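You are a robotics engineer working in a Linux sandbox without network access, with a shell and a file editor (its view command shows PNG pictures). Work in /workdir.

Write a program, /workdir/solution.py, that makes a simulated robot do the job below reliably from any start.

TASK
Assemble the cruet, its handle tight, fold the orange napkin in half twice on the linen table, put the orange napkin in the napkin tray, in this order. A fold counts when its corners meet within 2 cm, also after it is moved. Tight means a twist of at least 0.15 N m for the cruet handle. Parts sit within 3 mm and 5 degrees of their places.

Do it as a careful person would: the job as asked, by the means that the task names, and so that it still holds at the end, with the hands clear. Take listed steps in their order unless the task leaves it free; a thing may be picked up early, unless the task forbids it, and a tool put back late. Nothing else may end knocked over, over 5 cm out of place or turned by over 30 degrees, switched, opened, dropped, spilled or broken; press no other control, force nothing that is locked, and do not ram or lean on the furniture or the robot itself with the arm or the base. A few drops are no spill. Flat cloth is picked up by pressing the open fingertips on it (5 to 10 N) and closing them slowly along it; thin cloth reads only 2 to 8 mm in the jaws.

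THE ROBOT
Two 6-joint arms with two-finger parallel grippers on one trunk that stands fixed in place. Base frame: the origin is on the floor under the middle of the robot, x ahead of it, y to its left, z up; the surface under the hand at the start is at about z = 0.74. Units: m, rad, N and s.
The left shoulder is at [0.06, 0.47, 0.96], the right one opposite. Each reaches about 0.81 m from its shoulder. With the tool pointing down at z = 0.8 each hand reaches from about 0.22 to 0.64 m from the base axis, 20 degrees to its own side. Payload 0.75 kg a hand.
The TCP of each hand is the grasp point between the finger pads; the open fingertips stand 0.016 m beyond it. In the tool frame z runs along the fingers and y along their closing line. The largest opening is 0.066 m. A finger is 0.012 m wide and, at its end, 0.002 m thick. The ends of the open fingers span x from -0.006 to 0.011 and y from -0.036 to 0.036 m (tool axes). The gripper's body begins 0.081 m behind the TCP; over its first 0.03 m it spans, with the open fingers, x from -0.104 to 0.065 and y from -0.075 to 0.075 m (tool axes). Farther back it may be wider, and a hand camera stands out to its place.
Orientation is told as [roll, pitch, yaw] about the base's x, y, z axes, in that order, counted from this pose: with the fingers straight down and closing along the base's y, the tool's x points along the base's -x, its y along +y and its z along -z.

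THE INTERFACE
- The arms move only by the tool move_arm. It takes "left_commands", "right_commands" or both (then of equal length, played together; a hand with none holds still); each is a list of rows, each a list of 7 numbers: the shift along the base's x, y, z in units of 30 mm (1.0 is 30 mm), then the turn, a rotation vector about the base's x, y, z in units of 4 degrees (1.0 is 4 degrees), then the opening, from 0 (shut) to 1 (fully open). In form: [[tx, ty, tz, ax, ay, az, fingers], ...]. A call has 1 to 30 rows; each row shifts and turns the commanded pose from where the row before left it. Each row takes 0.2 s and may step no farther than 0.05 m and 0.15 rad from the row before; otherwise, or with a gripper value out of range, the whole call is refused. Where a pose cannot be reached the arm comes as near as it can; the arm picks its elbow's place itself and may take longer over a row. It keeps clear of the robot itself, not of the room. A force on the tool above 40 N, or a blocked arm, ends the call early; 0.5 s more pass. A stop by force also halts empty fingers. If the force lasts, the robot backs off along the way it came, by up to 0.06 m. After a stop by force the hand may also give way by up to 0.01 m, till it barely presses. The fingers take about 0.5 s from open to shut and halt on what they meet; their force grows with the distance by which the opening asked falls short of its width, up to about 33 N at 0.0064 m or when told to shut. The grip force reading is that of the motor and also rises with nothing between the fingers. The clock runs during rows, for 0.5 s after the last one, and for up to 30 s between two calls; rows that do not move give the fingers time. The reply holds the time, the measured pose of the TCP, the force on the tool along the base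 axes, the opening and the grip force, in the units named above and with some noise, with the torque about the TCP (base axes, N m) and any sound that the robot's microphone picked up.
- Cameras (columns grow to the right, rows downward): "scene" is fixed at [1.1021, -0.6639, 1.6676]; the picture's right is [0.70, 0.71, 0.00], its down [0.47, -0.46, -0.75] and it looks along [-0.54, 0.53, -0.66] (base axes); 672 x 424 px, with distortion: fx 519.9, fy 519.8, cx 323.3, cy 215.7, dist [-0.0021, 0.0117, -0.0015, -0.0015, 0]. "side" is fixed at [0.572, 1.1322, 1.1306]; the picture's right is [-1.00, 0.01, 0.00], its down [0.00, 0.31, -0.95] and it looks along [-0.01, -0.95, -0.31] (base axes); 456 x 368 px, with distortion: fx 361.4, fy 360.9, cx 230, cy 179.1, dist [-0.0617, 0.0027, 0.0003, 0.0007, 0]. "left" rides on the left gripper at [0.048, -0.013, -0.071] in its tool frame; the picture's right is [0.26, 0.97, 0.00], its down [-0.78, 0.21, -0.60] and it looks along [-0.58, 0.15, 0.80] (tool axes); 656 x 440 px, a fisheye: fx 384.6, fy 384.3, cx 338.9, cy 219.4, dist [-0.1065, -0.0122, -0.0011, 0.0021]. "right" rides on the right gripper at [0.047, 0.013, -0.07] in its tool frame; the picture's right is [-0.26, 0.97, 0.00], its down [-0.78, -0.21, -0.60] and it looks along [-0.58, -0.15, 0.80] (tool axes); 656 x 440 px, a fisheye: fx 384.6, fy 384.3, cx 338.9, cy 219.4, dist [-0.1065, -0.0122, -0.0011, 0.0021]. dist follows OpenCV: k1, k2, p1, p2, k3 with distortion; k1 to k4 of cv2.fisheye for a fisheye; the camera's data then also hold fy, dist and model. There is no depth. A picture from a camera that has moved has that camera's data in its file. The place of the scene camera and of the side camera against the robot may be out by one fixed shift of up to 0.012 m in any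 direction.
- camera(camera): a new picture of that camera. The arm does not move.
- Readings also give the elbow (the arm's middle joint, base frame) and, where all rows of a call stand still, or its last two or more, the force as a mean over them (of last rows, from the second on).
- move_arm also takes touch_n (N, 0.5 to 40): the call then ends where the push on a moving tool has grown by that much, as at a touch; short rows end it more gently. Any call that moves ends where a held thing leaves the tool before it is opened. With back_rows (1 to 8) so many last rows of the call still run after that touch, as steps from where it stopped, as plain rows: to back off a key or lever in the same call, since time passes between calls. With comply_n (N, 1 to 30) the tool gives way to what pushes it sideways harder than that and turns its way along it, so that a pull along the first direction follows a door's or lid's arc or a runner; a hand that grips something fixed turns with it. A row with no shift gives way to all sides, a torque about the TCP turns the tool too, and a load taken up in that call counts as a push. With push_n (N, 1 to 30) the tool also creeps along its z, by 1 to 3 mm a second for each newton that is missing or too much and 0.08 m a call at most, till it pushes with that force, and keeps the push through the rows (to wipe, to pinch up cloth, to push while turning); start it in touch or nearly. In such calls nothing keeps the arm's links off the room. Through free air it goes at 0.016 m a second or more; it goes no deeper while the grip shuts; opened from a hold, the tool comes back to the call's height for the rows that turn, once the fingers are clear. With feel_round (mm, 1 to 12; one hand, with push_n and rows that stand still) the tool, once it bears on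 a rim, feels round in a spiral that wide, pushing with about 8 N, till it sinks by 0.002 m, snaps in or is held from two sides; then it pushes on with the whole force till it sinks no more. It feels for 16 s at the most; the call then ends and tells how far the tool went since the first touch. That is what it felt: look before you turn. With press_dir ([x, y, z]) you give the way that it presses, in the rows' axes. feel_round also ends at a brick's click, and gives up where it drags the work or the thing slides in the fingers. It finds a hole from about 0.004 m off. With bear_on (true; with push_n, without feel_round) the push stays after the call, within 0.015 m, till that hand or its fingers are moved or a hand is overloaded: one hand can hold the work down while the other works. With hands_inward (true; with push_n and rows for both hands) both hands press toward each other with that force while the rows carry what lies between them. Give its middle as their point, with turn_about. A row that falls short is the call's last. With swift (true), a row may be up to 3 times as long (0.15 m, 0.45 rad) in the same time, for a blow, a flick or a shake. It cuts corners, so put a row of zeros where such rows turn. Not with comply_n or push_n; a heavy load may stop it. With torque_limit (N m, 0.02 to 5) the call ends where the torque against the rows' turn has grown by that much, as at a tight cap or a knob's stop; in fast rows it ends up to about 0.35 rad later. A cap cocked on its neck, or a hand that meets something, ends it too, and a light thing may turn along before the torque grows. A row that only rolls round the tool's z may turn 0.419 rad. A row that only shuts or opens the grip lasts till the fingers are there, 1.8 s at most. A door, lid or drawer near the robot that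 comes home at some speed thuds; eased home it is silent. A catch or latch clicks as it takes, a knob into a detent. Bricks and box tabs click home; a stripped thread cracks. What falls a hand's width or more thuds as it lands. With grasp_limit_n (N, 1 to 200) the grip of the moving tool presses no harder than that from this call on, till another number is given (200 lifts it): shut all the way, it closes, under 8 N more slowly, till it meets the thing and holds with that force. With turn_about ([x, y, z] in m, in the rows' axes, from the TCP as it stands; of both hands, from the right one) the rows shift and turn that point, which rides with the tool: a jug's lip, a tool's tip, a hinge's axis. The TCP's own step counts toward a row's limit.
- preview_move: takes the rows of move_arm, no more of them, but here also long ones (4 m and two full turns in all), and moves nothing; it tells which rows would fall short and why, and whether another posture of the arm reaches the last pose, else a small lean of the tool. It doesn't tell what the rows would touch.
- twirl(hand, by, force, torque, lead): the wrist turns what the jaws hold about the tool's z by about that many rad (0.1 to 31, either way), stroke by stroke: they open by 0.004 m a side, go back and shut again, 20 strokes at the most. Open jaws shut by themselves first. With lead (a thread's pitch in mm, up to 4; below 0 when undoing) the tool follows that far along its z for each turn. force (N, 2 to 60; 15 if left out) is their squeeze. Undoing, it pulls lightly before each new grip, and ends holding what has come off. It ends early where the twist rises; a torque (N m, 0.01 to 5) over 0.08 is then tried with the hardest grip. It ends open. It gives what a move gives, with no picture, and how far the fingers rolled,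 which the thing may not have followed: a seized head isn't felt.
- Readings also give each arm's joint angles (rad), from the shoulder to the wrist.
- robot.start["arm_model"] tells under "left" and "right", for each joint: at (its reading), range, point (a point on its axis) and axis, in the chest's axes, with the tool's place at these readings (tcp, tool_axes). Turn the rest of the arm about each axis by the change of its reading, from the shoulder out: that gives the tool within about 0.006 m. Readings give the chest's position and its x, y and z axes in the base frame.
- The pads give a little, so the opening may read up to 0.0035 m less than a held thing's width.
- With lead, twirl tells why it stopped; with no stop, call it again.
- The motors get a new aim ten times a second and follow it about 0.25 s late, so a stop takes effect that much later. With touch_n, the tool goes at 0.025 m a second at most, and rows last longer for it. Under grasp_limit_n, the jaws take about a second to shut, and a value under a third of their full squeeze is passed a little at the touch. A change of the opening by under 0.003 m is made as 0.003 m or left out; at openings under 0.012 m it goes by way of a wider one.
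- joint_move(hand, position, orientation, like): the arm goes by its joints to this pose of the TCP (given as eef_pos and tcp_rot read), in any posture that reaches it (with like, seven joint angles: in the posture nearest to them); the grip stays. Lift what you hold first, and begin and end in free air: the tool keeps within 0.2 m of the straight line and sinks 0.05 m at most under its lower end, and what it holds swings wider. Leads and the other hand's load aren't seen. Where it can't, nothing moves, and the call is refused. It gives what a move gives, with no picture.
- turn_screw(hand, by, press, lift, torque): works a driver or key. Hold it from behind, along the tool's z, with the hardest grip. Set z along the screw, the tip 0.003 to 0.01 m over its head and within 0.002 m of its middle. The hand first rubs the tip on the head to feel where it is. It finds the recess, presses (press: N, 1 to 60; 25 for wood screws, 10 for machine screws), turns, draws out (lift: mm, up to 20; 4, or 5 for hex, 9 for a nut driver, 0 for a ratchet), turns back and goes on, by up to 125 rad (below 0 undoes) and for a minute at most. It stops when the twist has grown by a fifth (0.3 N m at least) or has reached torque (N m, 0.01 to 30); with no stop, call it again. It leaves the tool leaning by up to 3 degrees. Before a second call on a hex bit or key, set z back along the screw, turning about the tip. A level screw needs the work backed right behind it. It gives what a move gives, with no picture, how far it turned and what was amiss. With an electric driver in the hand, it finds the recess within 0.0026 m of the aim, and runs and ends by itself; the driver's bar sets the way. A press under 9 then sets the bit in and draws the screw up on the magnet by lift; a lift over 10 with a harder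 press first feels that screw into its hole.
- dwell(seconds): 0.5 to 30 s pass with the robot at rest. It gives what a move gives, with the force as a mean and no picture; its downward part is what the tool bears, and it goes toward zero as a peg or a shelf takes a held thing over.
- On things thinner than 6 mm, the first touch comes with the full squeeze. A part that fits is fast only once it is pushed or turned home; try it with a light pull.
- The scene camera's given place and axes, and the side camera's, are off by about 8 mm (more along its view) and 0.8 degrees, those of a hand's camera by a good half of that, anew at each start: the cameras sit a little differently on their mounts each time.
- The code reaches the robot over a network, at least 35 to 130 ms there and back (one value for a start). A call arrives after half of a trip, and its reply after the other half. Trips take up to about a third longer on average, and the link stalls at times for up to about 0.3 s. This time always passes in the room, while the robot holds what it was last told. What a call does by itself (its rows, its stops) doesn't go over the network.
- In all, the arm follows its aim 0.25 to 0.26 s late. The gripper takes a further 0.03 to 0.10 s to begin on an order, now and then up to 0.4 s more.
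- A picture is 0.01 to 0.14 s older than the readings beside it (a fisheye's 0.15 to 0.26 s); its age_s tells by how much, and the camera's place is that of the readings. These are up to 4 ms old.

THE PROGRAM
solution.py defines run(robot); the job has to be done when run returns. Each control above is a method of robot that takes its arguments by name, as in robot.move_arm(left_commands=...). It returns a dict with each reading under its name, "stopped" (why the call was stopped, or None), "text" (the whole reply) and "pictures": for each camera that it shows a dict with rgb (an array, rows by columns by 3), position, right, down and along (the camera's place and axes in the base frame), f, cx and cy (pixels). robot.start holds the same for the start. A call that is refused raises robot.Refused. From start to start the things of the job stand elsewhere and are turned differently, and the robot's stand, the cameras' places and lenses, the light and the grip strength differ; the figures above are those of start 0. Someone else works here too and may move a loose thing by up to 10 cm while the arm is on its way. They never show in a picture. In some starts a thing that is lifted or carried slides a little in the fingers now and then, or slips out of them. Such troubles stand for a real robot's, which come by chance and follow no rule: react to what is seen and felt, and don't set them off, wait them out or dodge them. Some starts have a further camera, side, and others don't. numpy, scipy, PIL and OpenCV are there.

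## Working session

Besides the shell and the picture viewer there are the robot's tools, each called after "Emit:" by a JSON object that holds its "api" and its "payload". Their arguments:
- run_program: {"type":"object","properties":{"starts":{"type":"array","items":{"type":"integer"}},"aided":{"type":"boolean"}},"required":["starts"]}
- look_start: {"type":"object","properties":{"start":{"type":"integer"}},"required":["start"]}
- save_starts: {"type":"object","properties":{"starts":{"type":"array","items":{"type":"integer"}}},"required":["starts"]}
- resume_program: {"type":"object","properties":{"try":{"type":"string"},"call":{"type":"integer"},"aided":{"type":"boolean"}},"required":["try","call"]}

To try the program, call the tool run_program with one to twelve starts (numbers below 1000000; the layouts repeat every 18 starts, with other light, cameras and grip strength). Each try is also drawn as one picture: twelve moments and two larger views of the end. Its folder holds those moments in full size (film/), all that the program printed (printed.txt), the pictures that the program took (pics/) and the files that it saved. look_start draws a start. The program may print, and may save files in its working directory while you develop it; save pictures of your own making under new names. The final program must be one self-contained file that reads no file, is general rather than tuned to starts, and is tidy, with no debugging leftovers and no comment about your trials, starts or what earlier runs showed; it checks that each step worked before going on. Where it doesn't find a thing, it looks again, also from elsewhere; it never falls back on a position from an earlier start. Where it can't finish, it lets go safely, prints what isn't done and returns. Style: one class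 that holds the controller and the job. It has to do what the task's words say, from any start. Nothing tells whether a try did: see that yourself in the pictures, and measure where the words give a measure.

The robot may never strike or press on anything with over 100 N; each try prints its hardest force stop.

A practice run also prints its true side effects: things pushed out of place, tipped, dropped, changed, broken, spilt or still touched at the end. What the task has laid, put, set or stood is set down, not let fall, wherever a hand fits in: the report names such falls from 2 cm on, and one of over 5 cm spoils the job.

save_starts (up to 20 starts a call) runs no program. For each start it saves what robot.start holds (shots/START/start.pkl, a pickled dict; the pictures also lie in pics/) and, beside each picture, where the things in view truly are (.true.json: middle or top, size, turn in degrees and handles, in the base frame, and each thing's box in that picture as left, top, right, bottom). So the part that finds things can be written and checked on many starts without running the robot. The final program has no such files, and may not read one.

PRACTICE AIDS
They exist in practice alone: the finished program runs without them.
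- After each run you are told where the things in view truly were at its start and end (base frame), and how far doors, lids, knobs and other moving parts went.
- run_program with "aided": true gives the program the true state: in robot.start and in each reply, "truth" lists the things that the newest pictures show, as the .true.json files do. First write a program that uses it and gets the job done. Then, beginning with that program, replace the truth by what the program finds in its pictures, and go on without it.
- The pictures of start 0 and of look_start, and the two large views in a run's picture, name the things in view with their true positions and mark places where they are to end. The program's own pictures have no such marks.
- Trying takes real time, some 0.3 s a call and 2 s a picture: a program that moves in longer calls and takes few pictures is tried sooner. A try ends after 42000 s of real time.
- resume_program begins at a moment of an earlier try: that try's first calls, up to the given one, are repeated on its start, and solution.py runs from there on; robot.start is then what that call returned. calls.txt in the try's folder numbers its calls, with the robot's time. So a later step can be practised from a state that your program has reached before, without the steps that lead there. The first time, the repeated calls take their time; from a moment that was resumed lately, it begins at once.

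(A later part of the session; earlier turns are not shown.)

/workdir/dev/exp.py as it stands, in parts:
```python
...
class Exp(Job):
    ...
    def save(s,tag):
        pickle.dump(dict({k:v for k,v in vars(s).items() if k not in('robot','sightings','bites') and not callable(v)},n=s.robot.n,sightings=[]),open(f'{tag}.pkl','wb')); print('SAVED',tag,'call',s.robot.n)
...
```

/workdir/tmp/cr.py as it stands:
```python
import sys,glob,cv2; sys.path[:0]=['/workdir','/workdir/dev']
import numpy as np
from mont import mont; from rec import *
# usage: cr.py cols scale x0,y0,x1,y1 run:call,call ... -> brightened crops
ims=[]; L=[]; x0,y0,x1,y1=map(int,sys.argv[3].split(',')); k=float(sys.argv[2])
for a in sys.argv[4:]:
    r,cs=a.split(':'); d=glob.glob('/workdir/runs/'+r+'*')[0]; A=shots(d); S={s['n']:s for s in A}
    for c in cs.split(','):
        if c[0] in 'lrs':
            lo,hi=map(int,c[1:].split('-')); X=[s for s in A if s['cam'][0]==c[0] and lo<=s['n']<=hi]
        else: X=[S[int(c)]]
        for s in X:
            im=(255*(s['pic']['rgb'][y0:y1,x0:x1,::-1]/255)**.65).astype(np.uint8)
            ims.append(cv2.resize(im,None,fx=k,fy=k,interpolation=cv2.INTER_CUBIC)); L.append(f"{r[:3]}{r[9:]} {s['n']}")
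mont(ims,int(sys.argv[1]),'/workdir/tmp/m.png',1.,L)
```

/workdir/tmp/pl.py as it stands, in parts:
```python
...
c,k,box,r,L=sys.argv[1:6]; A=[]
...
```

```bash
cd /workdir; cat src/10_head.py src/30_control.py src/80_run.py; cat dev/n4.py
```

```text
"""Assemble the cruet, fold the orange napkin twice and lay it in the napkin tray."""
import re
from itertools import cycle, repeat
from types import SimpleNamespace as Record

import cv2
import numpy as np
from scipy.optimize import least_squares
from scipy.spatial.transform import Rotation

HANDS = ("left", "right")
UP = np.array([0.0, 0.0, 1.0])
UPRIGHT = np.eye(3)
FINGERS_DOWN = np.diag([-1.0, 1.0, -1.0])
JOINTS = [0, 1, 3, 4, 5, 6]           # the readings that belong to real joints
OPENING = 0.066
TIP = 0.016                           # fingertips beyond the TCP
TIPS = np.array([0.0033, 0, TIP])     # their middle, in the tool frame
TABLE_Z = 0.74
TRAY_Z = TABLE_Z + 0.004              # floor of the cruet tray
CLOTH_Z = TABLE_Z + 0.001
SIDE = {"left": 1, "right": -1}

# A joint rests off its aim by its sag and its friction; both grow with gravity's lever (m).
SAG = np.array([0.0, 0.026, 0.018, 0.063, 0.040, 0.0])
FRICTION = np.array([0.0045, 0.001, 0.0, 0.0033, 0.0024, 0.0057])
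FRICTION_BY_LEVER = np.array([0.0, 0.0154, 0.028, 0.058, 0.018, 0.0])

# How far an arm may be from its model (joints, shift, base tilt, turn of its camera), and the scene camera.
ARM_DOUBT = np.r_[np.radians([1.2, 0.5, 0.5, 3, 3, 3]), [0.004] * 3, np.radians([0.3, 0.3, 0.4, 0.4, 0.4])]
SCENE_DOUBT = np.r_[[0.01] * 3, [0.012] * 3]

# How far a thing's place (3) and turn (3) may be from where it is expected.
ROUGH = [0.02, 0.02, 0.01, 0.06, 0.06, 0.2]
STANDING = [0.01, 0.01, 0.0015, 0.002, 0.002, 0.1]
FALLEN = [0.01, 0.01, 0.001, 0.015, 0.015, 0.2]
GRIPPED = [0.005, 0.001, 0.005, 0.004, 0.04, 0.001]

# Merits of a match between a shape and a picture.
LIKELY, SURE = 0.45, 0.6
NO_MATCH = Record(merit=0.0)

# Straight edges of a finger's silhouette and two convex blocks that cover it:
# tool frame, y counted outward from the pad.
FINGER_EDGES = np.array([[(15.48, 17.39, -20), (8.2, 1.69, 16)],
                         [(7.5, 0.07, 15.86), (-1, 0.07, 15.86)],
                         [(-1.62, 0.07, 15.86), (-15.74, 3.94, -25)]]) / 1000
FINGER_BLOCKS = np.array([
    [(8.5, 0, 16), (-2, 0, 16), (8.5, 2, 16), (-2, 2, 16),
     (20, 5, -42), (20, 28, -42), (-22, 5, -42), (-22, 28, -42)],
    [(-22, 5, -42), (-22, 30, -42), (28, 6, -45), (28, 32, -45),
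     (28, 7, -64), (28, 32, -64), (-32, 8, -70), (-32, 45, -70)]]) / 1000


def turned_shape(solids, circles, rims=()):
    """A thing made of upright tubes (x, y, inner r, outer r, z0, z1) with circular edges (x, y, r, z)."""
    return Record(solids=np.array(solids) / 1000, circles=np.array([*rims, *circles]) / 1000, rims=len(rims))


def cruet_part(colour, seat, height, grip_z, waist, shape, profile):
    """seat: its place on the stand; grip_z, waist: the heights at which it is gripped standing and fallen over;
    shape, profile: its edges from above and from the side."""
    return Record(colour=colour, seat=np.array(seat), height=height, grip_z=grip_z, waist=waist,
                  shape=shape, profile=profile, radius=shape.solids[0, 3])


def pot(colour, x, y, r):
    body, shoulder, cap = (0, 0, 0, r, 0, 46), (0, 0, 0, 0.9 * r, 47, 50.5), (0, 0, 0, 0.8 * r, 52, 58)
    cap_edges = [(0, 0, 0.8 * r, 58), (0, 0, 0.8 * r, 52)]
    return cruet_part(colour, (x, y, 0.012), 0.062, 0.02, 0.025,
                      turned_shape([body, cap], cap_edges + [(0, 0, r, 46), (0, 0, r, 1.3)]),
                      turned_shape([body, shoulder, cap], cap_edges + [(0, 0, r, 0.8)]))


COLUMN = turned_shape([(0, 0, 0, 10.3, 0, 55)], [(0, 0, 10.3, 55), (0, 0, 3.1, 55), (0, 0, 10.3, 0)])
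HANDLE = turned_shape([(0, 0, 0, 12.5, 20, 35.7), (0, 0, 0, 11, 0, 10.5), (0, 0, 0, 9, 36, 39)],
                      [(0, 0, 12.5, 35.7), (0, 0, 12.5, 20), (0, 0, 11, 10.5), (0, 0, 11, 0)])
HANDLE_PROFILE = turned_shape([(0, 0, 0, 12.7, 21.5, 36), (0, 0, 0, 10.8, 0, 12.3), (0, 0, 0, 4.5, 12.3, 19)],
                              [(0, 0, 12.7, 36), (0, 0, 12.7, 21.5), (0, 0, 10.8, 12.3), (0, 0, 10.8, 0)])
PARTS = {"column": cruet_part("brown", (0, 0, 0.012), 0.055, 0.02, 0.028, COLUMN, COLUMN),
         "handle": cruet_part("gold", (0, 0, 0.067), 0.041, 0.007, 0.026, HANDLE, HANDLE_PROFILE),
         "mustard": pot("gold", -0.0333, -0.0333, 23.9), "oregano": pot("green", -0.0333, 0.0333, 18.4),
         "pepper": pot("black", 0.0333, 0.0333, 20.9), "salt": pot("white", 0.0333, -0.0333, 16)}
POTS = ("mustard", "oregano", "pepper", "salt")
RINGS = [(*PARTS[name].seat[:2] * 1000, PARTS[name].radius * 1000 + 4) for name in POTS]
RING_Z = 0.024
ROD_Z = 0.078
THREAD_Z = 0.070
CLEAR_Z = TRAY_Z + ROD_Z + 0.013      # above all of the cruet but its fitted handle
STAND_RADIUS = 0.0764
STAND = turned_shape(
    [(0, 0, 0, 76.4, 9, 12), (0, 0, 0, 2.8, 12, 76)] + [(x, y, r - 3.5, r, 12, 24) for x, y, r in RINGS],
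    [(0, 0, 76.4, 12.3)] + [(x, y, r - inset, z) for x, y, r in RINGS for inset, z in ((3.5, 24), (0, 12.3), (3.5, 12))],
    [(x, y, r, 24) for x, y, r in RINGS])
BRASS = np.array([0.3, 0.7, -0.8])    # colour weights under which a ring's rim stands out

# Where a fallen part is stood up again: on the open table, with the hand tipping square to the arm.
RIGHTING = Record(origin=np.array([0.42, -0.06, CLOTH_Z]), yaw=-0.72, lean=0.87)

# Strokes that screw the handle on; for the last one the pads, which hold best, lie on its knob.
RUN_DOWN = Record(angle=4.0, step=0.135, grip_z=0.01, push=0.003, torque=0.06)
NIP_UP = Record(angle=0.6, step=0.03, grip_z=0.022, push=0.007, torque=0.22)
TIGHT = 0.15

HALF = 0.177                          # of the napkin's side
RIM, RIM_Z = 0.23, TABLE_Z + 0.03     # the napkin tray's rim

# Where the arms reach well: the middle of the open napkin's near hem and of the folded one's, each facing
# into the cloth, and the point to which the strip's end is drawn before it is turned over.
OPEN_HEM = Record(origin=np.array([0.352, -0.01, CLOTH_Z]), yaw=0.0)
FOLDED_HEM = Record(origin=np.array([0.456, -0.1, CLOTH_Z]), yaw=0.94)
FAR_END = Record(origin=np.array([0.48, -0.05, CLOTH_Z]), yaw=-0.25)
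STRIP = 0.168

# How the napkin lies after no, one and two folds.
SPREAD = Record(name="open", size=(2 * HALF, 2 * HALF), yaw=OPEN_HEM.yaw)
HALVED = Record(name="folded in half", size=(2 * HALF, HALF), yaw=FOLDED_HEM.yaw - np.pi / 2)
QUARTERED = Record(name="folded twice", size=(HALF, HALF), yaw=FAR_END.yaw)

# Cloth gives as it is laid, so a held hem is aimed this far off the lower one (ahead, left, turn), and a held end
# with its left fingers this far off the lower end's open corners.
HEM_AIM = (-0.003, 0.0, -0.013)
END_AIM = (0.008, 0.146)


def under(slants, rolls, gap=0.03, opening=0.06, height=0.005, grip=(0.025, 0.024), swivel=0.0, lean=0.0,
          pitch=0.78, spin=0.0):
    """A way to slip the lower finger under a raised hem.

    slants, rolls: of the hand against the hem, as it enters and as it grips; gap: from the raised point;
    height: of the lower finger's tip; grip: how far from the corner's two edges; swivel: further slant for the grip;
    lean: of the hand as it looks for the corner; pitch, spin: of the tool."""
    return Record(**locals())


UNDER_PLEAT = under((0.65, 0.25), (0.5, 0.0), opening=0.055)
UNDER_CORNER = under((0.78, 0.3), (0.6, 0.0), gap=0.074, opening=OPENING, height=0.007)
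UNDER_FOLD = under((0.7, 0.5), (0.8, 0.0), gap=0.008, height=0.007, grip=(0.022, 0.024), swivel=0.65)
UNDER_PAIR = under((0.79, 0.79), (0.55, 0.55), grip=(0.022, 0.024), lean=0.35, pitch=0.7, spin=np.pi)
UNDER_SIDE = under((0.28, 0.0), (0.35, 0.0), opening=0.055, grip=(0.028, 0.085), spin=np.pi)

# Tilts of the open and the shut hand with which the first fold is scooped up, in turn until both layers come.
BITES = ((0.01, 0.05), (0.035, 0.08), (-0.015, 0.025))

# Paths of the fingertips (ahead, height, pitch and the left hand's roll), with a look before each new leg.
LAYING_OUT = ((-0.02, 0.342), (0.06, 0.292), (0.16, 0.19, 0.1))
LAYING_BACK = ((0.175, 0.128, 0.2), (0.125, 0.09, 0.5), (0.065, 0.035, 0.4, 0.1))
LAYING_ANEW = ((0.1, 0.085, 0.4), (0.165, 0.16, 0.15), (0.165, 0.135, 0.2), (0.12, 0.1, 0.5), (0.065, 0.043, 0.4, 0.1))
LAYING_DOWN = ((0.029, 0.012, 0.15),)
FLIPPING = (((-0.205, 0.17, -0.15),),
            ((-0.168, 0.158, -0.35), (-0.1, 0.092, -0.5), (-0.07, 0.06, -0.5)),
            ((-0.038, 0.022, -0.55), (-0.024, 0.006, -0.55)))
CARRYING = ((-0.17, 0.085, 0.7), (-0.06, 0.08, 0.7), (0.02, 0.05, 0.6), (0.05, 0.014, 0.3))


class Unfinished(Exception):
    """A step that could not be done."""


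class Missed(Unfinished):
    """A try at the napkin that failed and may be made again."""


class Job:
    """The controller of both arms and the steps of the job."""

    def __init__(self, robot):
        self.robot = robot
        self.reading = robot.start
        self.arms = {hand: self.arm_record(hand) for hand in HANDS}
        self.stand = None             # pose of the cruet stand
        self.places = {}              # foot of each part where it was last seen
        self.handled = set()          # the parts that have been in the hand
        self.seated = set()           # the parts that are on the stand
        self.sightings = []           # views with the pixels of landmarks in them
        self.marks = {}               # where each landmark lies
        self.scene_error = np.zeros(6)
        self.held = None              # pose of the part in the right hand, in the tool frame
        self.napkin = None            # its outline where it was last seen
        self.taken = {}               # the pose in which each hand last shut on the napkin
        self.span = 0.0               # between the fingertips that hold the napkin's hem
        self.bites = cycle(BITES)     # how the fold is scooped up next
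        self.grips = {}               # how each hand holds its corner

    # ---- Arms ----

    def arm_record(self, hand):
        start = self.robot.start
        model, chest = start["arm_model"][hand], np.array(start["chest position"])
        chain = Record(rest=np.array(model["at"])[JOINTS], points=np.array(model["point"])[JOINTS] + chest,
                       axes=unit(np.array(model["axis"])[JOINTS]), tcp=np.array(model["tcp"]) + chest,
                       tool=turn(turn_vector(np.array(model["tool_axes"]).T)))
        arm = Record(read=chain, true=chain, skew=np.zeros(3), senses=np.zeros(6), aim=self.read_pose(hand),
                     opening=OPENING, ranges=np.array(model["range"])[JOINTS])
        picture = start["pictures"][hand]
        tcp, tool = arm.aim
        arm.mount = (tool.T @ (picture["position"] - tcp), tool.T @ self.camera_axes(picture))
        return arm

    def read_pose(self, hand):
        return (np.array(self.reading[hand + "_eef_pos"]),
                Rotation.from_euler("xyz", self.reading[hand + "_tcp_rot"]).as_matrix() @ FINGERS_DOWN)

    def angles(self, hand):
        return inverse(self.arms[hand].read, self.read_pose(hand), np.array(self.reading[hand + "_joint angles"])[JOINTS])

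    def pose(self, hand):
        """Where the tool truly is."""
        return forward(self.arms[hand].true, self.angles(hand))[:2]

    def tips(self, hand):
        place, tool = self.pose(hand)
        return place + tool @ TIPS

    def reaches(self, hand, pose):
        arm = self.arms[hand]
        if overreach(arm.true, pose, 0.98).any():
            return False
        angles = inverse(arm.true, pose, self.angles(hand))
        return np.minimum(angles - arm.ranges[:, 0], arm.ranges[:, 1] - angles).min() > 0.025

    def tips_at(self, hand, place, tool, axis=None):
        """The pose with the fingertips at a place; to reach it the tool leans about an axis, or its closing line."""
        axis = tool[:, 1] if axis is None else axis
        tools = [turn(lean * axis) @ tool for lean in sorted(np.arange(-35, 36) * 0.04, key=abs)]
        poses = [(place - leaning @ TIPS, leaning) for leaning in tools if leaning[2, 2] < -0.7]
        return next((pose for pose in poses if self.reaches(hand, pose)),
                    min(poses, key=lambda pose: norm(overreach(self.arms[hand].true, pose, 0.9))))

    def width(self, hand):
        return self.reading[hand + "_grip_width"]

    def send(self, aims, **options):
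        """Play commanded poses, one a row, in as many calls as it takes; returns why it stopped early, if it did."""
        for first in range(0, max(map(len, aims.values())), 30):
            stopped = self.play({hand: poses[first:first + 30] for hand, poses in aims.items()}, **options)
            if stopped:
                return stopped
        return None

    def play(self, aims, openings=(), **options):
        """One call of move_arm, keeping track of the pose and the opening that each hand is left aiming at."""
        passed = {hand: [self.arms[hand].aim] for hand in aims}
        for hand, poses in aims.items():
            arm, rows = self.arms[hand], []
            for row, (place, tool) in enumerate(poses):
                arm.opening = openings[row] if row < len(openings) else arm.opening
                shift, spin = place - arm.aim[0], turn_vector(tool @ arm.aim[1].T)
                shift, spin = shift / max(1, norm(shift) / 0.049), spin / max(1, norm(spin) / 0.148)
                rows.append([*map(float, shift / 0.03), *map(float, spin / np.radians(4)), float(arm.opening / OPENING)])
                arm.aim = arm.aim[0] + shift, turn(spin) @ arm.aim[1]
                passed[hand].append(arm.aim)
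            options[hand + "_commands"] = rows
        self.reading = self.robot.move_arm(**options)
        stopped = self.reading["stopped"] or "".join(self.reading["text"].partition("out of reach")[1:]).split("\n")[0]
        for hand in aims if stopped else ():
            arm, (place, tool) = self.arms[hand], self.read_pose(hand)
            if "row's line" in stopped or not self.reading["stopped"]:
                row = int(re.search(r"rows? (\d+)", stopped)[1])
                start, end = passed[hand][row - 1:row + 1]
                way = unit(end[0] - start[0]) * (norm(end[0] - start[0]) > 1e-6)
                arm.aim = end[0] + way * ((place - end[0]) @ way), end[1]
            else:
                arm.aim = place, tool
        return stopped

    def follow(self, paths, rest=1, **options):
        """Lead the hands through true poses, one a row, with their joints' sag and friction made up for."""
        aims = {}
        for hand, path in paths.items():
            arm, angles, aims[hand] = self.arms[hand], self.angles(hand), []
            for pose in path:
                wanted = inverse(arm.true, pose, angles)
                arm.senses = np.clip(arm.senses + (wanted - angles) / 0.001, -1, 1)
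                angles = wanted
                led = np.clip(angles + joint_lead(arm.read, angles, arm.senses), *(arm.ranges + [0.025, -0.025]).T)
                aims[hand].append(forward(arm.read, led)[:2])
            aims[hand] += aims[hand][-1:] * rest
        return self.send(aims, **options)

    def move(self, *goals, step=0.025, **options):
< truncated lines 282-312 >
..., (tcp - depth * UP, tool), min(int(abs(depth) / step) + 1, 29))
        return self.send({hand: [forward(arm.read, inverse(arm.true, pose, aim))[:2] for pose in path + path[-1:]]},
                         **options)

    def roll(self, hand, angle, step, **options):
        """Turn the wrist alone, clockwise as the tool sees it."""
        place, tool = self.arms[hand].aim
        turns = np.linspace(0, angle, int(abs(angle) / step) + 2)[1:]
        return self.send({hand: [(place, tool @ turn(UP * a)) for a in turns]}, **options)

    def unroll(self, hand):
        """Turn the wrist to the middle of its range."""
        self.roll(hand, -self.angles(hand)[5], 0.145)

    def relax(self, hand):
        """Take the lead for friction out of the aim, so that the arm stays put when shaken."""
        arm, angles = self.arms[hand], self.angles(hand)
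        arm.senses = np.zeros(6)
        self.send({hand: [forward(arm.read, angles + joint_lead(arm.read, angles, arm.senses))[:2]]})

    def stay(self, hands, rows, **options):
        return self.send({hand: [self.arms[hand].aim] * rows for hand in hands}, **options)

    def set_opening(self, hands, opening, rows=3, **options):
        for hand in hands:
            self.arms[hand].opening = min(opening, OPENING)
        return self.stay(hands, rows, **options)

    def reset_aim(self, hand):
        """In free air, give the arm an absolute aim, so that the commanded pose is known exactly."""
        place, tool = self.read_pose(hand)
        place = place + 0.01 * UP
        try:
            self.reading = self.robot.joint_move(hand=hand, position=place.tolist(),
                                                 orientation=list(self.reading[hand + "_tcp_rot"]),
                                                 like=list(self.reading[hand + "_joint angles"]))
        except self.robot.Refused:
            return
        self.arms[hand].aim = place, tool

    # ---- Cameras ----

    @staticmethod
    def camera_axes(picture):
        return turn(turn_vector(np.array([picture["right"], picture["down"], picture["along"]]).T))

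    def look(self, camera):
        """A new picture with its camera's true pose and a mask of the pixels that show the room."""
        picture = self.robot.camera(camera=camera)["pictures"][camera]
        rgb = np.asarray(picture["rgb"], np.float32)
        view = Record(camera=camera, rgb=rgb, image=cv2.GaussianBlur(255 * (rgb / 255) ** 0.75, (0, 0), 0.7),
                      focal=np.array([picture["f"], picture.get("fy", picture["f"])]),
                      centre=np.array([picture["cx"], picture["cy"]]), dist=np.array(picture.get("dist", [0.0] * 5)),
                      fisheye=picture.get("model") == "fisheye",
                      given=(np.array(picture["position"]), self.camera_axes(picture)))
        free = np.zeros(rgb.shape[:2], np.float32)
        free[1:-1, 1:-1] = 1
        if camera in HANDS:
            view.angles = self.angles(camera)
            view.place, view.axes = self.arms[camera].mount
            for side in (-1, 1):
                for block in (FINGER_BLOCKS + [0, self.width(camera) / 2, 0]) * [1, side, 1]:
                    cloud = np.linspace(block[:, None], block[None], 6).reshape(-1, 3)
                    cv2.fillConvexPoly(free, cv2.convexHull(project(view, cloud).astype(np.int32)), 0)
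        view.free = cv2.erode(free, np.ones((7, 7)))
        return self.located(view)

    def located(self, view):
        """The view with its camera's pose as the calibration now has it."""
        if view.camera in HANDS:
            arm = self.arms[view.camera]
            tcp, tool = forward(arm.true, view.angles)[:2]
            skewed = tool @ turn(arm.skew)
            view.place, view.axes = tcp + TIP * tool[:, 2] + skewed @ (arm.mount[0] - TIP * UP), skewed @ arm.mount[1]
        else:
            view.place, view.axes = view.given[0] + self.scene_error[:3], turn(self.scene_error[3:]) @ view.given[1]
        return view

    def calibrate_camera(self, hand):
        """Find the hand camera's place on the tool from the dark fingers' edges; returns the share that fits."""
        arm, view = self.arms[hand], self.look(hand)
        view.place, view.axes = arm.mount
        points, tangents = [], []
        for side in (-1, 1):
            for start, end in (FINGER_EDGES + [0, self.width(hand) / 2, 0]) * [1, side, 1]:
                points.append(np.linspace(start, end, 22)[1:-1])
                tangents.append(np.tile((end - start) * side, (20, 1)))
        points, tangents = np.vstack(points), np.vstack(tangents)
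        normals = edge_normals(view, points, tangents)[1]
        ticks = np.arange(-0.016, 0.0161, 0.001)
        shifts = np.stack(np.meshgrid(ticks, ticks[4:-4], ticks), -1).reshape(-1, 1, 3)
        pixels = project(view, points[::3] - shifts)
        light = np.log(cv2.GaussianBlur(view.rgb.max(2), (0, 0), 1.5) + 20)
        contrast = sample(light, pixels + 4 * normals[::3]) - sample(light, pixels - 4 * normals[::3])
        shift = shifts[np.clip(contrast, -0.8, 0.8).sum(1).argmax(), 0]
        for reach in (6, 3, 2):
            pixels, normals = edge_normals(view, points - shift, tangents)
            offsets, strength = find_edges(view.image, pixels, normals, reach, np.full((len(pixels), 3), -0.5))
            targets, good = pixels + normals * offsets[:, None], strength > 10
            fit = least_squares(lambda s: ((project(view, points - s) - targets) * normals).sum(1) * good, shift,
                                loss="soft_l1", f_scale=0.4, x_scale=0.001)
            shift = fit.x
        share = np.mean(good & (np.abs(fit.fun) < 1.2))
        if share > 0.6:
            arm.mount = arm.mount[0] + shift, arm.mount[1]
        return share

    def note_marks(self, view, marks):
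        """Keep the pixels at which a view shows landmarks."""
        if marks:
            self.marks.update(marks)
            self.sightings.append((view, list(marks), project(view, list(marks.values()))))

    def calibrate_arms(self):
        """Fit the arms' and cameras' errors to all landmarks seen; returns the share of sightings that agree."""
        doubt, names = np.r_[ARM_DOUBT, ARM_DOUBT, SCENE_DOUBT], list(self.marks)

        def misses(values):
            *arm_errors, self.scene_error = np.split(values[:len(doubt)] * doubt, [len(ARM_DOUBT), -6])
            for arm, errors in zip(self.arms.values(), arm_errors):
                arm.true, arm.skew = with_errors(arm.read, errors), errors[-3:]
            for name, place in zip(names, values[len(doubt):].reshape(-1, 2) / 100):
                self.marks[name] = at_height(place, self.marks[name][2])
            return np.concatenate([(project(self.located(view), [self.marks[name] for name in seen]) - pixels).ravel()
                                   for view, seen, pixels in self.sightings])

        def costs(values, scale):
            miss = misses(values)
            return np.r_[2 * np.sign(miss) * scale * np.sqrt(np.log1p((miss / scale) ** 2)), values[:len(doubt)]]

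        values = np.r_[np.zeros(len(doubt)), np.ravel([self.marks[name][:2] for name in names]) * 100]
        for scale in (20.0, 1.5):
            values = least_squares(costs, values, args=(scale,), max_nfev=25).x
        return np.mean(np.abs(misses(values)) < 2)

    # ---- The whole job ----

    def persist(self, step):
        """Do a step, beginning anew when the napkin was missed."""
        for attempts_left in (3, 2, 1, 0):
            try:
                return step()
            except Missed:
                if not attempts_left:
                    raise
                self.set_down()

    def run(self):
        steps = [("looking round", self.survey), ("assembling the cruet", self.assemble_cruet),
                 ("the napkin's first fold", self.first_fold), ("its second fold", self.second_fold),
                 ("putting it in the napkin tray", self.put_away)]
        try:
            while steps:
                self.persist(steps[0][1])
                steps.pop(0)
            print("The cruet is assembled and the folded napkin lies in its tray.")
        except (Unfinished, self.robot.Refused) as trouble:
            print(f"Stopped because {trouble}. Not done: {', '.join(name for name, _ in steps)}.")
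            self.set_down()
        self.stand_back()


def run(robot):
    Job(robot).run()
"""tracing on top of the napkin pipeline"""
from tr import *
import os,job
del Exp.tips
def variant():
    n=int(open('/workdir/tmp/variant').read()); open('/workdir/tmp/variant','w').write(str(n+1)); return n
def i(v): return str(np.round(np.array(v)*1e3).astype(int).tolist()).replace(', ',',')
def rel(f,p): return (p-at_height(f.origin,0))@turn(UP*f.yaw)
_fit=job.fit_edges
class N4(Trace):
    grips={}; stage=0; limit=.035; busy=('orange napkin',)
    def __init__(j,robot,state=None):
        super().__init__(robot,state); j.bites=cycle(BITES)
        for h in HANDS: j.arms[h].ranges=np.array([[-3.054,3.054],[-1.815,1.2217],[.035,3.107],[-3.054,3.054],[-1.83,2.199],[-3.054,3.054]])
        def fit(views,frame,path,*a):
            r=_fit(views,frame,path,*a); C=j.T(False)[0]
            if not r: print(f'[{j.robot.n}] NO FIT',i(rel(frame,C))); return r
            K=np.array(path)[1:-1]; Q=rel(r,C)
            print(f'[{j.robot.n}] fit {r.merit:.2f} moved',i(rel(frame,r.origin)[:2]),i(r.yaw-frame.yaw),'true',*[f'{k}'+i(Q[k,:2]-p) for p in K for k in range(4) if norm(Q[k]-[*p,0])<.03]); j.frame=r
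            return r
        job.fit_edges=fit
    def watch(j):
        j.busy=tuple(set(j.busy)|{'orange napkin'}); super().watch()
    def T(j,new=True):
        if new: j.robot.camera(camera='scene')
        t=j.robot.true('orange napkin')
        return (np.array(t['own_corners'])-UP*.74,t['top_z']-.74) if t else (np.zeros((4,3)),0)
    def W(j): return 'w'+i([j.width(h)*10 for h in HANDS])
    def state(j,l,yaw=None,new=True):
        C,top=j.T(new); M=turn(UP*(j.frame.yaw if yaw is None else yaw))[:,:2]
        pairs=((0,3),(1,2)) if j.stage<2 else ((3,2),(0,2),(1,2),(0,3),(0,1),(3,1)); g=max(norm(C[a]-C[b]) for a,b in pairs)
        print(f'[{j.robot.n}] ##',l,*[f'{a}-{b}'+i((C[a]-C[b])@M) for a,b in pairs[:3]],'z',i(C[:,2]),'gap',i(g),'top',i(top))
        return g
    def C(j,l,*cams):
        j.pics(*cams); C,top=j.T(); print(f'[{j.robot.n}]',l,i(C),j.W(),*[h[0]+i(j.tips(h)-UP*.74) for h in HANDS]); return C+UP*.74
    def held_at(j,hand,new=False):
        C=j.T(new)[0]+UP*.74; return hand[0]+' '+' '.join(f'{k}'+i((C[k]-j.tips(hand))@j.pose(hand)[1]) for k in range(4) if norm(C[k]-j.tips(hand))<.07 and C[k,2]>.746)
    def find_napkin(j,*a,**k):
        n=super().find_napkin(*a,**k); C=j.T(False)[0]
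        print(f'[{j.robot.n}] found',i(n.corners[:,:2]),'size',i(n.size),'yaw',round(n.yaw,2),'fill',round(n.area/n.size.prod(),2),'err',i([e for e in (norm((C-c)[:,:2]).min() for c in n.corners) if e<.06])); return n
    def find_tray(j):
        t=super().find_tray(); T=j.robot.true('napkin tray'); print(f'[{j.robot.n}] tray',round(t.merit,2),i(t.origin),round(np.degrees(t.yaw)),T and (i(T['centre']),T['yaw'])); return t
    def shut_on_lower_finger(j,h,corner,style):
        C=j.T(False)[0]; Q=rel(corner,C)
        print(f'[{j.robot.n}] margin',i(j.grips[h].margin),'moved',i(rel(corner,j.frame.origin)[1]),'tip',i(rel(corner,j.tips(h)-UP*.74-(j.width(h)/2+.002)*upper_side(j.pose(h)[1]))),*[f'{k}'+i(Q[k]) for k in range(4) if norm(Q[k])<.07]); return super().shut_on_lower_finger(h,corner,style)
    def shut(j,h,*a):
        super().shut(h,*a); print(f'[{j.robot.n}] shut',j.W(),j.held_at(h,True))
    def set_down(j):
        print(f'[{j.robot.n}] FAIL set_down',sys.exc_info()[1]); super().set_down()
    def check_unmoved(j,hands):
        P=j.napkin.points[None,::5]; V=[]; look=j.look; j.look=lambda c:V.append(look(c)) or V[-1]
        try: super().check_unmoved(hands)
        finally: del j.look; v=sum(cloth_votes(x,P)/norm(P-x.place) for x in V); print(f'[{j.robot.n}] unmoved {np.mean(v<0):.3f} {np.mean(v>0):.2f}')
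    def first_fold(j): j.save('cruet'); super().first_fold()
    def take_fold(j,*a):
        j.args=a; j.save('pair'); j.S('pair'); super().take_fold(*a); j.S('both')
    def take_pair(j,fold,pair): j.f2=fold; super().take_pair(fold,pair)
    def S(j,l): C,top=j.T(); print(f'[{j.robot.n}] @',l,j.W(),i(rel(j.f2,C)[[0,3]]-[0,-.177,0]),i(top))
    def take_corner(j,hand,corner,style,*a):
        if style is job.UNDER_FOLD: j.S('lift'); j.pics('left')
        return super().take_corner(hand,corner,style,*a)
    def take_hem(j,hem):
        j.hem=hem; j.save('take'); return super().take_hem(hem)
    def hang(j):
        j.save('two'); super().hang(); print('span',i(j.span),j.W(),j.held_at('left',True),j.held_at('right')); j.save('hang')
    def drop_flaps(j,poses,*a):
        j.T(); print(f'[{j.robot.n}] drop',j.W(),*[j.held_at(h)+' at'+i(rel(j.frame,j.tips(h))-UP*.74) for h in poses],i(rel(j.frame,j.T(False)[0])[1:3]) if j.stage==1 else ''); super().drop_flaps(poses,*a)
    def lay_folded(j,*a):
        r=super().lay_folded(*a); j.stage=1; j.state('fold1'); j.save('fold1'); return r
    def lay_leg(j,hem,leg):
        j.leg=leg
        if leg is job.LAYING_ANEW: print(f'[{j.robot.n}] FAIL anew',i(rel(j.frame,j.T(False)[0])))
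        return super().lay_leg(hem,leg)
    def lower_hem(j,*a,**k):
        V=[]; look=j.look; j.look=lambda c:V.append(look(c)) or V[-1]
        try: h=super().lower_hem(*a,**k)
        finally: del j.look
        A=np.arange(.13,.23,.001)
        if j.leg is job.LAYING_DOWN: print('   ## creep',i(rel(a[0],np.array([off(h,0,y) for y in (HALF,-HALF)]))[:,0]-.014),'fold at',i([A[cloth_votes(v,np.array([[off(h,x,y,.004) for x in A]]))[0]>0].max(initial=0) for v,y in zip(V[1:],(.15,-.15))]),'tips',*[i(rel(h,j.tips(x))[:2]) for x in HANDS])
        return h
    def flip_end(j,*a):
        j.args=a; j.save('held2'); r=super().flip_end(*a); j.stage=2; j.state(f'fold2 span {j.span:.3f}'); j.save('fold2'); return r
    def top_view(j):
        c=j.robot.true('orange napkin')['centre']; j.set_opening(HANDS,.066,1)
        j.move({'left':j.holding('left',np.array([c[0]-.06,c[1]+.07,.92]),pointing_down(-.9)),'right':j.holding('right',np.array([.3,-.24,.97]),pointing_down(.9))},step=.04); j.pics('left'); print('TOP',j.robot.n)
    def scoop(j,*a):
        super().scoop(*a)
        if j.stage==2: j.state('held3',new=False)
        else: j.S('shut')
    def lay_in_tray(j,*a):
        j.state('held4'); j.args=a; j.save('held4')
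        super().lay_in_tray(*a); j.move({'left':viewpoint(at_height(a[1].origin,TABLE_Z),.2,0,.06)}); j.pics('left'); j.state('tray',0); print(j.robot.true('napkin tray')['centre'],i(np.array(j.robot.true('orange napkin')['corners'])-a[1].origin))
    def fresh(j,n):
        j.robot.n=n; j.reading=j.robot.start
        for h in HANDS: j.arms[h].opening=j.width(h); j.reset_aim(h)
        return j
```

```bash
cd /workdir; cat src/60_napkin_see.py; cat dev/tr.py; cat tmp/b1.py tmp/pl.py; cat tmp/nap.py tmp/whole.py; sed -n '/def move(/,/def roll(/p' src/30_control.py
```

```text
    # ---- Seeing the napkin and its tray ----

    def stand_back(self, ahead=0.3, aside=0.24):
        self.move({hand: self.tips_at(hand, np.array([ahead, aside * SIDE[hand], TABLE_Z + 0.23]),
                                      pointing_down(-0.9 * SIDE[hand])) for hand in HANDS}, step=0.04)
        for hand in HANDS:
            self.reset_aim(hand)

    def overviews(self):
        """Pictures of the table from all cameras, with the hands somewhere else each time."""
        for spot in ((0.3, 0.24), (0.26, 0.4), (0.4, 0.45)):
            self.stand_back(*spot)
            yield [self.look(camera) for camera in ("scene", *HANDS)]

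    def find_napkin(self, shape):
        """The outline of the napkin, which has to lie flat in that shape."""
        for views in self.overviews():
            for self.napkin in (cloth_outline(views, shape.yaw), cloth_outline(views[:1], shape.yaw)):
                if self.napkin and np.abs(self.napkin.size - shape.size - 0.008).max() < 0.036:
                    return self.napkin
        raise Unfinished(f"the napkin is not seen to lie {shape.name}")

    def check_unmoved(self, hands):
        """Before the fingers come down on the napkin, see that it still lies where it was found."""
        points = self.napkin.points[None, ::5]
        votes = sum(cloth_votes(view, points) / norm(points - view.place) for view in map(self.look, ("scene", *hands)))
        if np.mean(votes < 0) * self.napkin.size.min() > 0.035:
            raise Missed("the napkin has been moved")

    def check_lifted(self, hand, start, end):
        """See that no layer has stayed on the table along a line from which the napkin was raised."""
        if np.mean(cloth_votes(self.look(hand), np.linspace(start, end, 20)[None]) > 0) > 0.4:
            raise Missed("a layer of the napkin has stayed on the table")

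    def find_tray(self):
        """The middle of the napkin tray's rim and the way across it that leads to the left."""
        for spot, yaw in (((0.45, 0.3), 0.0), ((0.45, 0.3), -1.57), ((0.45, 0.45), 0.0), ((0.6, 0.3), 0.0)):
            self.move({"left": viewpoint(at_height(spot, TABLE_Z), 0.25, yaw, 0.13)}, step=0.04)
            tray = square_rim([self.look("scene"), self.look("left")], at_height(spot, RIM_Z))
            if tray:
                return tray
        raise Unfinished("the napkin tray is not to be seen")

"""Exp with a trace of the job's steps (out.txt) and of true movements of things"""
from exp import *
import job,traceback,time
FULL=dict(column='cruet column',handle='cruet handle',mustard='mustard pot',oregano='oregano pot',pepper='pepper pot',salt='salt pot',stand='cruet stand')
def mm(v): return '('+' '.join(f'{x*1000:.1f}' for x in v)+')'
def short(x):
    if isinstance(x,(bool,np.bool_,str,int)) or x is None: return str(x)[:70]
    if isinstance(x,(float,np.floating)): return f'{x:.3f}'
    if isinstance(x,np.ndarray) and x.shape==(3,): return mm(x)
    if isinstance(x,Record) and hasattr(x,'support'): return f'fit{mm(x.place)} s{x.support:.2f} n{x.count} c{getattr(x,"colour",0):.2f}'
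    if isinstance(x,Record) and hasattr(x,'twist'): return f'{"S" if x.reached else "-"} {x.twist:.2f}'
    if isinstance(x,Record) and hasattr(x,'torque'): return str(x.torque)
    return ''
class Trace(Exp):
    last={}; depth=0
    def rel(s,n):
        a,b=s.robot.true(FULL[n]),s.robot.true(FULL['stand'])
        if not(a and b): return ''
        f=lambda t:at_height(t['centre'],t['foot_top_z'][0])
        return f"true{mm(f(a)-f(b)-turn(UP*np.radians(b['yaw']+90))@PARTS[n].seat)} tilt{a['tilt']}"
    def watch(s):
        for t in s.robot.truth or []:
            if 'centre' in t and 'bread' not in t['name']:
                c=np.array(t['centre']); o=s.last.get(t['name'])
                if o is None or norm(c-o[0])>.012 or abs(t.get('tilt',0)-o[1])>4:
                    if o is not None and (t['name'] not in s.busy or abs(t.get('tilt',0)-o[1])>4): print(f'  !! [{s.robot.n}]',t['name'],mm(o[0]),'->',mm(c),t.get('yaw'),'tilt',t.get('tilt'))
                    s.last[t['name']]=c,t.get('tilt',0)
    busy=()
    def play(s,*a,**k):
        r=super().play(*a,**k)
        extra=[x for x in s.reading['text'].split('\n') if not x.startswith(('left_','right_','chest','t:','left joints allow','right joints allow','stop'))]
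        if r or extra: print(f'  ** [{s.robot.n}]',(r or '')[:110],*extra)
        s.watch(); return r
    def look(s,c):
        v=super().look(c); s.watch(); return v
    def search_part(s,*a):
        s.lastfit=super().search_part(*a); return s.lastfit
def traced(name,extra=None,save=False):
    def f(s,*a,**k):
        n0=s.robot.n
        if save: s.save(f'{name}{n0}')
        if name=='insert': s.busy=(FULL[a[0]],)
        r=getattr(super(Trace,s),name)(*a,**k)
        if name=='sits': s.busy=()
        print(f'[{n0}-{s.robot.n}]',name,*filter(None,map(short,a)),'->',short(r),extra(s,*a) if extra else ''); return r
    setattr(Trace,name,f)
traced('pick',lambda s,n:f'w{s.width("right")} {short(s.lastfit)}'); traced('insert',lambda s,n:mm(s.held_pose()[0]-s.seat(n))); traced('put_back'); traced('wiggle'); traced('take_stock')
traced('sight_held',lambda s,v,n:f'held{mm(s.held[0])} pitch{np.degrees(s.held[1][0,2]):.1f} seen{mm(s.held_pose()[0]-s.seat(n))} {s.rel(n)}')
traced('sits',lambda s,n:f'seen{mm(s.places[n]-s.seat(n))} {s.rel(n)}')
traced('is_down'); traced('turn_handle',lambda s,*a:f'w{s.width("right")}'); traced('tighten',lambda s:(s.look('right') and 0,s.rel('handle'),[(t['centre'],t['yaw']) for t in map(s.robot.true,('cruet handle','cruet stand')) if t]),save=True)
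traced('fit_part',save=True)
import sys,re,glob
for r in sys.argv[1:]:
  for d in sorted(glob.glob(f'/workdir/runs/{r}*')):
    T=open(d+'/out.txt').read()
    if '## fold1' not in T: print(d[-2:],'no fold1',re.findall('FAIL.*',T)); continue
    pre=re.findall('FAIL.*',T[:T.rindex('## fold1')]); T=T[T.rindex('## fold1')-7:]; o=[]
    for l in T.split('\n'):
        if m:=re.search(r'fold1 0-3(\S+) 1-2(\S+).*top (\d+)',l): o.append(f'f1 {m[1]} h{m[3]}')
        elif m:=re.search(r'(\d+)\] @ (\w+) w(\S+) \[(\S+)\] (\d+)',l):
            if m[2]!='shut': o.append(f'{m[2]} {m[4]}'.replace('],[','/')+(' w'+m[3] if m[2] in('lift','pair') else ''))
        elif m:=re.search(r'\] shut w(\S+) r (.*)',l): o.append(f'R w{m[1].split(",")[1]} '+re.sub(r'(\d)\[(-?\d+),-?\d+',r'\1:\2',m[2]))
        elif m:=re.search(r'## (fold2|tray).* 3-2(\S+) 0-2(\S+) 1-2(\S+).*gap (\d+) top (\d+)',l): o.append(f'{m[1]} {m[2]}/{m[3]}/{m[4]} G{m[5]} h{m[6]}')
        elif m:=re.search(r'FAIL.*|%%.*',l): o.append(m[0][:60])
    print(d.split('start')[1],*pre,re.sub(r'[][]','',' | '.join(o)))
import sys,glob,re,subprocess
# pl.py cols scale box run label+k,... [starts]: picture k calls after each label
c,k,box,r,L=sys.argv[1:6]; A=[]
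for s in sys.argv[6:] or [d.split('start')[1] for d in sorted(glob.glob(f'/workdir/runs/{r}_*'))]:
    T=open(f'/workdir/runs/{r}_start{s}/out.txt').read(); N=[]
    for l in L.split(','):
        l,d=l.split('+'); m=re.search(r'\[(\d+)\] (?:@|##) '+l,T) if l!='TOP' else re.search(r'TOP (\d+)',T)
        if m: N.append(str(int(m[1])+int(d)))
    if N: A.append(f'{r}_start{s}:'+','.join((N+N[-1:]*9)[:L.count(',')+1]))
subprocess.run(['rm','-f','/workdir/tmp/m.png']); subprocess.run(['python3','/workdir/tmp/cr.py',c,k,box,*A])
import sys; sys.path[:0]=['/workdir/dev']
from n4 import *
class Y(N4):
    def assemble_cruet(j): pass
def run(robot): Y(robot).run()
import sys; sys.path[:0]=['/workdir/dev']
from n4 import *
def run(robot): N4(robot).run()
    def move(self, *goals, step=0.025, **options):
        """Move in straight lines through goals, each a dict of a true pose for every hand that takes part."""
        paths = {hand: [self.pose(hand)] for hand in goals[0]}
        for goal in goals:
            count = max(max(norm(goal[hand][0] - path[-1][0]) / step,
                            norm(turn_vector(goal[hand][1] @ path[-1][1].T)) / 0.11) for hand, path in paths.items())
            for hand, path in paths.items():
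                path += between(path[-1], goal[hand], int(count) + 1)
        return self.follow({hand: path[1:] for hand, path in paths.items()}, **options)

    def settle(self, hand, pose, point, within=0.0006):
        """Come down on a pose in the same way again and again, aiming off by the last miss of a point of the tool."""
        arm, (place, axes) = self.arms[hand], pose
        angles = inverse(arm.true, pose, self.angles(hand))
        arm.senses = np.where(inverse(arm.true, (place - 0.01 * UP, axes), angles) < angles, -1.0, 1.0)
        for attempt in range(8):
            angles = inverse(arm.true, (place, axes), angles)
            back = angles + joint_lead(arm.read, angles, -arm.senses) - 0.006 * arm.senses
            ahead = angles + joint_lead(arm.read, angles, arm.senses)
            self.send({hand: [forward(arm.read, back + (ahead - back) * t)[:2] for t in (0, 0, 0.6, 0.85, 1, 1)]})
            tcp, tool = self.pose(hand)
            miss = pose[0] - tcp + (pose[1] - tool) @ point
            if norm(miss * [1, 1, 0.3]) < within + 0.00005 * attempt:
                break
            place = place + miss / min(attempt + 1.3, 3)

    def lower(self, hand, depth, step=0.002, **options):
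        """Shift the aim truly straight down, so that the joints keep their lead."""
        arm = self.arms[hand]
        aim = inverse(arm.read, arm.aim, self.angles(hand))
        tcp, tool = forward(arm.true, aim)[:2]
        path = between((tcp, tool), (tcp - depth * UP, tool), min(int(abs(depth) / step) + 1, 29))
        return self.send({hand: [forward(arm.read, inverse(arm.true, pose, aim))[:2] for pose in path + path[-1:]]},
                         **options)

    def roll(self, hand, angle, step, **options):
```

```bash
cd /workdir; python3 tmp/pl.py 4 0.6 0,0,656,440 232 hump+1,hump+2 ; for s in 67 75 80 88; do echo == $s; sed -n '/@ flat/,$p' runs/232_start$s/out.txt | cut -c1-200 | head -14; done
```

```text
== 67
[129] @ flat w[396,661] [[-2,-2,2],[0,1,1]] 5
%% [26,22,4] [41,21,4] 38 tilt 36
[136] @ hump w[385,400] [[14,1,3],[16,2,3]] 16
[140] @ in w[365,400] [[19,5,7],[20,10,4]] 18
[144] @ off w[391,400] [[2,8,27],[1,3,1]] 27
[145] margin 24 moved 0 tip [22,23,6] 0[2,8,27] 3[1,3,1]
[146] shut w[391,79] r 0[-14,5,-29]
FAIL a layer of the napkin has stayed on the table
== 75
[119] @ flat w[396,659] [[-1,2,1],[2,4,1]] 12
%% [29,22,5] [41,21,5] 37 tilt 41
[126] @ hump w[371,400] [[14,3,6],[16,6,5]] 20
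[130] @ in w[371,400] [[16,6,14],[30,12,13]] 23
[134] @ off w[371,400] [[0,17,25],[15,17,20]] 25
[135] margin 24 moved 0 tip [22,23,5] 0[0,17,25] 3[15,17,20]
[136] shut w[371,22] r 0[-18,1,-28] 3[-5,-1,-19]
[142] fit 1.15 moved [-7,12] -25 true
[145] margin 26 moved 0 tip [22,-23,9]
[146] shut w[22,22] l 
SAVED held2 call 147
[157] fit 0.88 moved [21,-22] -42 true 1[-9,5] 2[-1,10]
[161] fit 1.12 moved [-1,9] 120 true 1[-8,4] 2[0,10]
[163] drop w[22,22] r 0[-16,1,-28] 3[-7,1,-20] at[-18,16,13] l  at[-21,140,9] [[9,9,1],[15,14,1]]
== 80
[124] @ flat w[396,655] [[4,-1,2],[3,-2,1]] 7
%% [24,21,5] [37,20,5] 38 tilt 33
[132] @ hump w[384,395] [[16,0,6],[16,1,5]] 19
[136] @ in w[384,396] [[22,5,15],[28,10,12]] 19
  ** [138] stopped in row 3 (left hand): the held thing left the tool; the commanded pose is now the measured one
[140] @ off w[372,396] [[15,12,23],[20,17,17]] 26
[141] margin 24 moved 0 tip [22,20,7] 0[15,12,23] 3[20,17,17]
[142] shut w[375,19] r 0[-4,0,-18] 3[1,1,-8]
[148] fit 1.08 moved [0,2] 75 true
[151] margin 24 moved 0 tip [28,-29,17]
[152] shut w[16,19] l 
SAVED held2 call 153
[158] fit 0.90 moved [36,-37] -98 true 1[-2,0] 2[3,1]
[162] fit 1.22 moved [-8,-8] 12 true 1[-4,-3] 2[0,-2]
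== 88
[128] @ flat w[403,660] [[2,3,1],[-1,7,1]] 5
%% [25,23,6] [41,21,6] 38 tilt 39
[136] @ hump w[380,400] [[17,2,7],[16,7,2]] 19
[140] @ in w[380,400] [[18,9,16],[17,15,10]] 20
[144] @ off w[377,400] [[6,11,28],[7,17,23]] 28
[145] margin 24 moved 0 tip [20,23,5] 0[6,11,28] 3[7,17,23]
[146] shut w[377,21] r 0[-7,-2,-29] 3[-8,-1,-21]
[152] fit 1.17 moved [-9,9] 25 true
[157] margin 15 moved -8 tip [22,-24,6]
[158] shut w[21,18] l 
SAVED held2 call 159
[168] fit 0.88 moved [19,-25] -70 true 1[-4,5] 2[-3,7]
[172] fit 1.13 moved [-6,8] 66 true 1[-4,5] 2[-3,7]
[174] drop w[21,21] r 0[-5,1,-27] 3[-8,2,-21] at[-17,16,8] l  at[-21,145,8] [[3,6,1],[4,8,1]]
```

View /workdir/tmp/m.png

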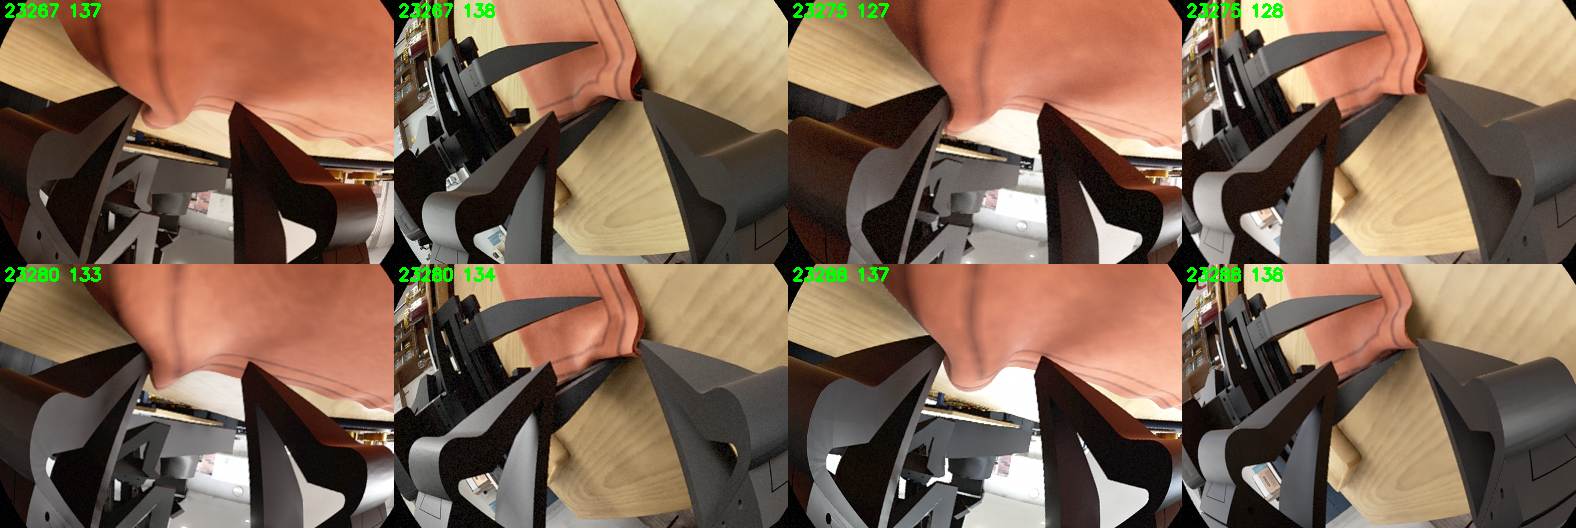

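```bash
cd /workdir; python3 tmp/pl.py 4 2 280,30,480,230 232 hump+2; cp tmp/m.png tmp/m1.png; python3 tmp/pl.py 4 1.5 180,100,440,280 232 hump+1,in+1; python3 -c "
from PIL import Image
a=Image.open('tmp/m1.png');b=Image.open('tmp/m.png');c=Image.new('RGB',(max(a.width,b.width),a.height+b.height));c.paste(a,(0,0));c.paste(b,(0,a.height));c.save('tmp/m.png')"; cat tmp/d5.py | head -50; grep -n "resume\|def load\|def save" -A6 dev/exp.py | head -60; ls tmp/*.pkl | head; grep SAVED runs/232_start*/out.txt | grep fold1
```

```text
import sys; sys.path[:0]=['/workdir/dev']
import dry
from dry import *
from pu import *
from scipy.spatial import cKDTree
rng=np.random.default_rng(0); FP=np.vstack([rng.dirichlet([.15]*8,1500)@b for b in FINGER_BLOCKS])
BP=np.vstack([np.stack(np.meshgrid(*[np.arange(p,q+1e-6,(q-p)/np.ceil((q-p)/.008)) for p,q in zip(a,b)]),-1).reshape(-1,3) for a,b in (BB[0],BB[1],BB[4])])
def cloud(h,p): F=FP+[0,j.arms[h].opening/2,0]; return np.vstack([F,F*[1,-1,1],BP])@p[1].T+p[0]
class T(Dry,G):
    S=pics=check_lifted=check_unmoved=check_hold=settle=lower=lambda *a,**k:None
    held_at=lambda *a:''; holds_cloth=lambda *a:True; margin=lambda *a:.024; width=lambda *a:.03
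    scoop=job.Job.scoop; shut=job.Job.shut; shut_on_lower_finger=job.Job.shut_on_lower_finger; take_corner=job.Job.take_corner
    def press(j,h,p): return p[0]+p[1]@TIPS-.007*UP
    def find_corner(j,h,c,s): j.hover(h,c,s,.06); return c.origin
    def follow(j,paths,openings=(),**k):
        for h in paths:
            if len(openings): j.arms[h].opening=openings[-1]
        Dry.follow(j,paths)
j=T(); j.taken={}; y=.94-np.pi/2; pair=Record(origin=np.array([.322,-.01,.741]),yaw=y); fold=Record(origin=off(pair,0,.177),yaw=y)
dry.boxgap=lambda p,q:cKDTree(cloud('left',p)).query(cloud('right',q))[0].min()
exec(sys.argv[1]); j.tag='look'; j.take_pair(fold,pair)
16:    def save(s,tag):
17-        pickle.dump(dict({k:v for k,v in vars(s).items() if k not in('robot','sightings','bites') and not callable(v)},n=s.robot.n,sightings=[]),open(f'{tag}.pkl','wb')); print('SAVED',tag,'call',s.robot.n)
18-    def calibrate_arms(s):
19-        r=super().calibrate_arms(); print('calib',r,*[np.degrees(a.read.rest-a.true.rest).round(1) for a in s.arms.values()],[(v.camera[0],len(n)) for v,n,_ in s.sightings]); return r
20-    def sh(s,l,hands=HANDS):
21-        r=s.reading
22-        print(f'[{s.robot.n}]',l,'t',r['t'],r['stopped'] or '',*[f"{h[0].upper()} {s.pose(h)[0]} F{r[h+'_wrist_force']} w{r[h+'_grip_width']} g{r[h+'_grasp_force']}" for h in hands],
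tmp/ba.pkl
tmp/cd0.pkl
tmp/cd1.pkl
tmp/hems.pkl
tmp/hs.pkl
tmp/mounts.pkl
tmp/t3.pkl
tmp/ty.pkl
runs/232_start67/out.txt:SAVED fold1 call 114
runs/232_start75/out.txt:SAVED fold1 call 104
runs/232_start80/out.txt:SAVED fold1 call 109
runs/232_start88/out.txt:SAVED fold1 call 113
```

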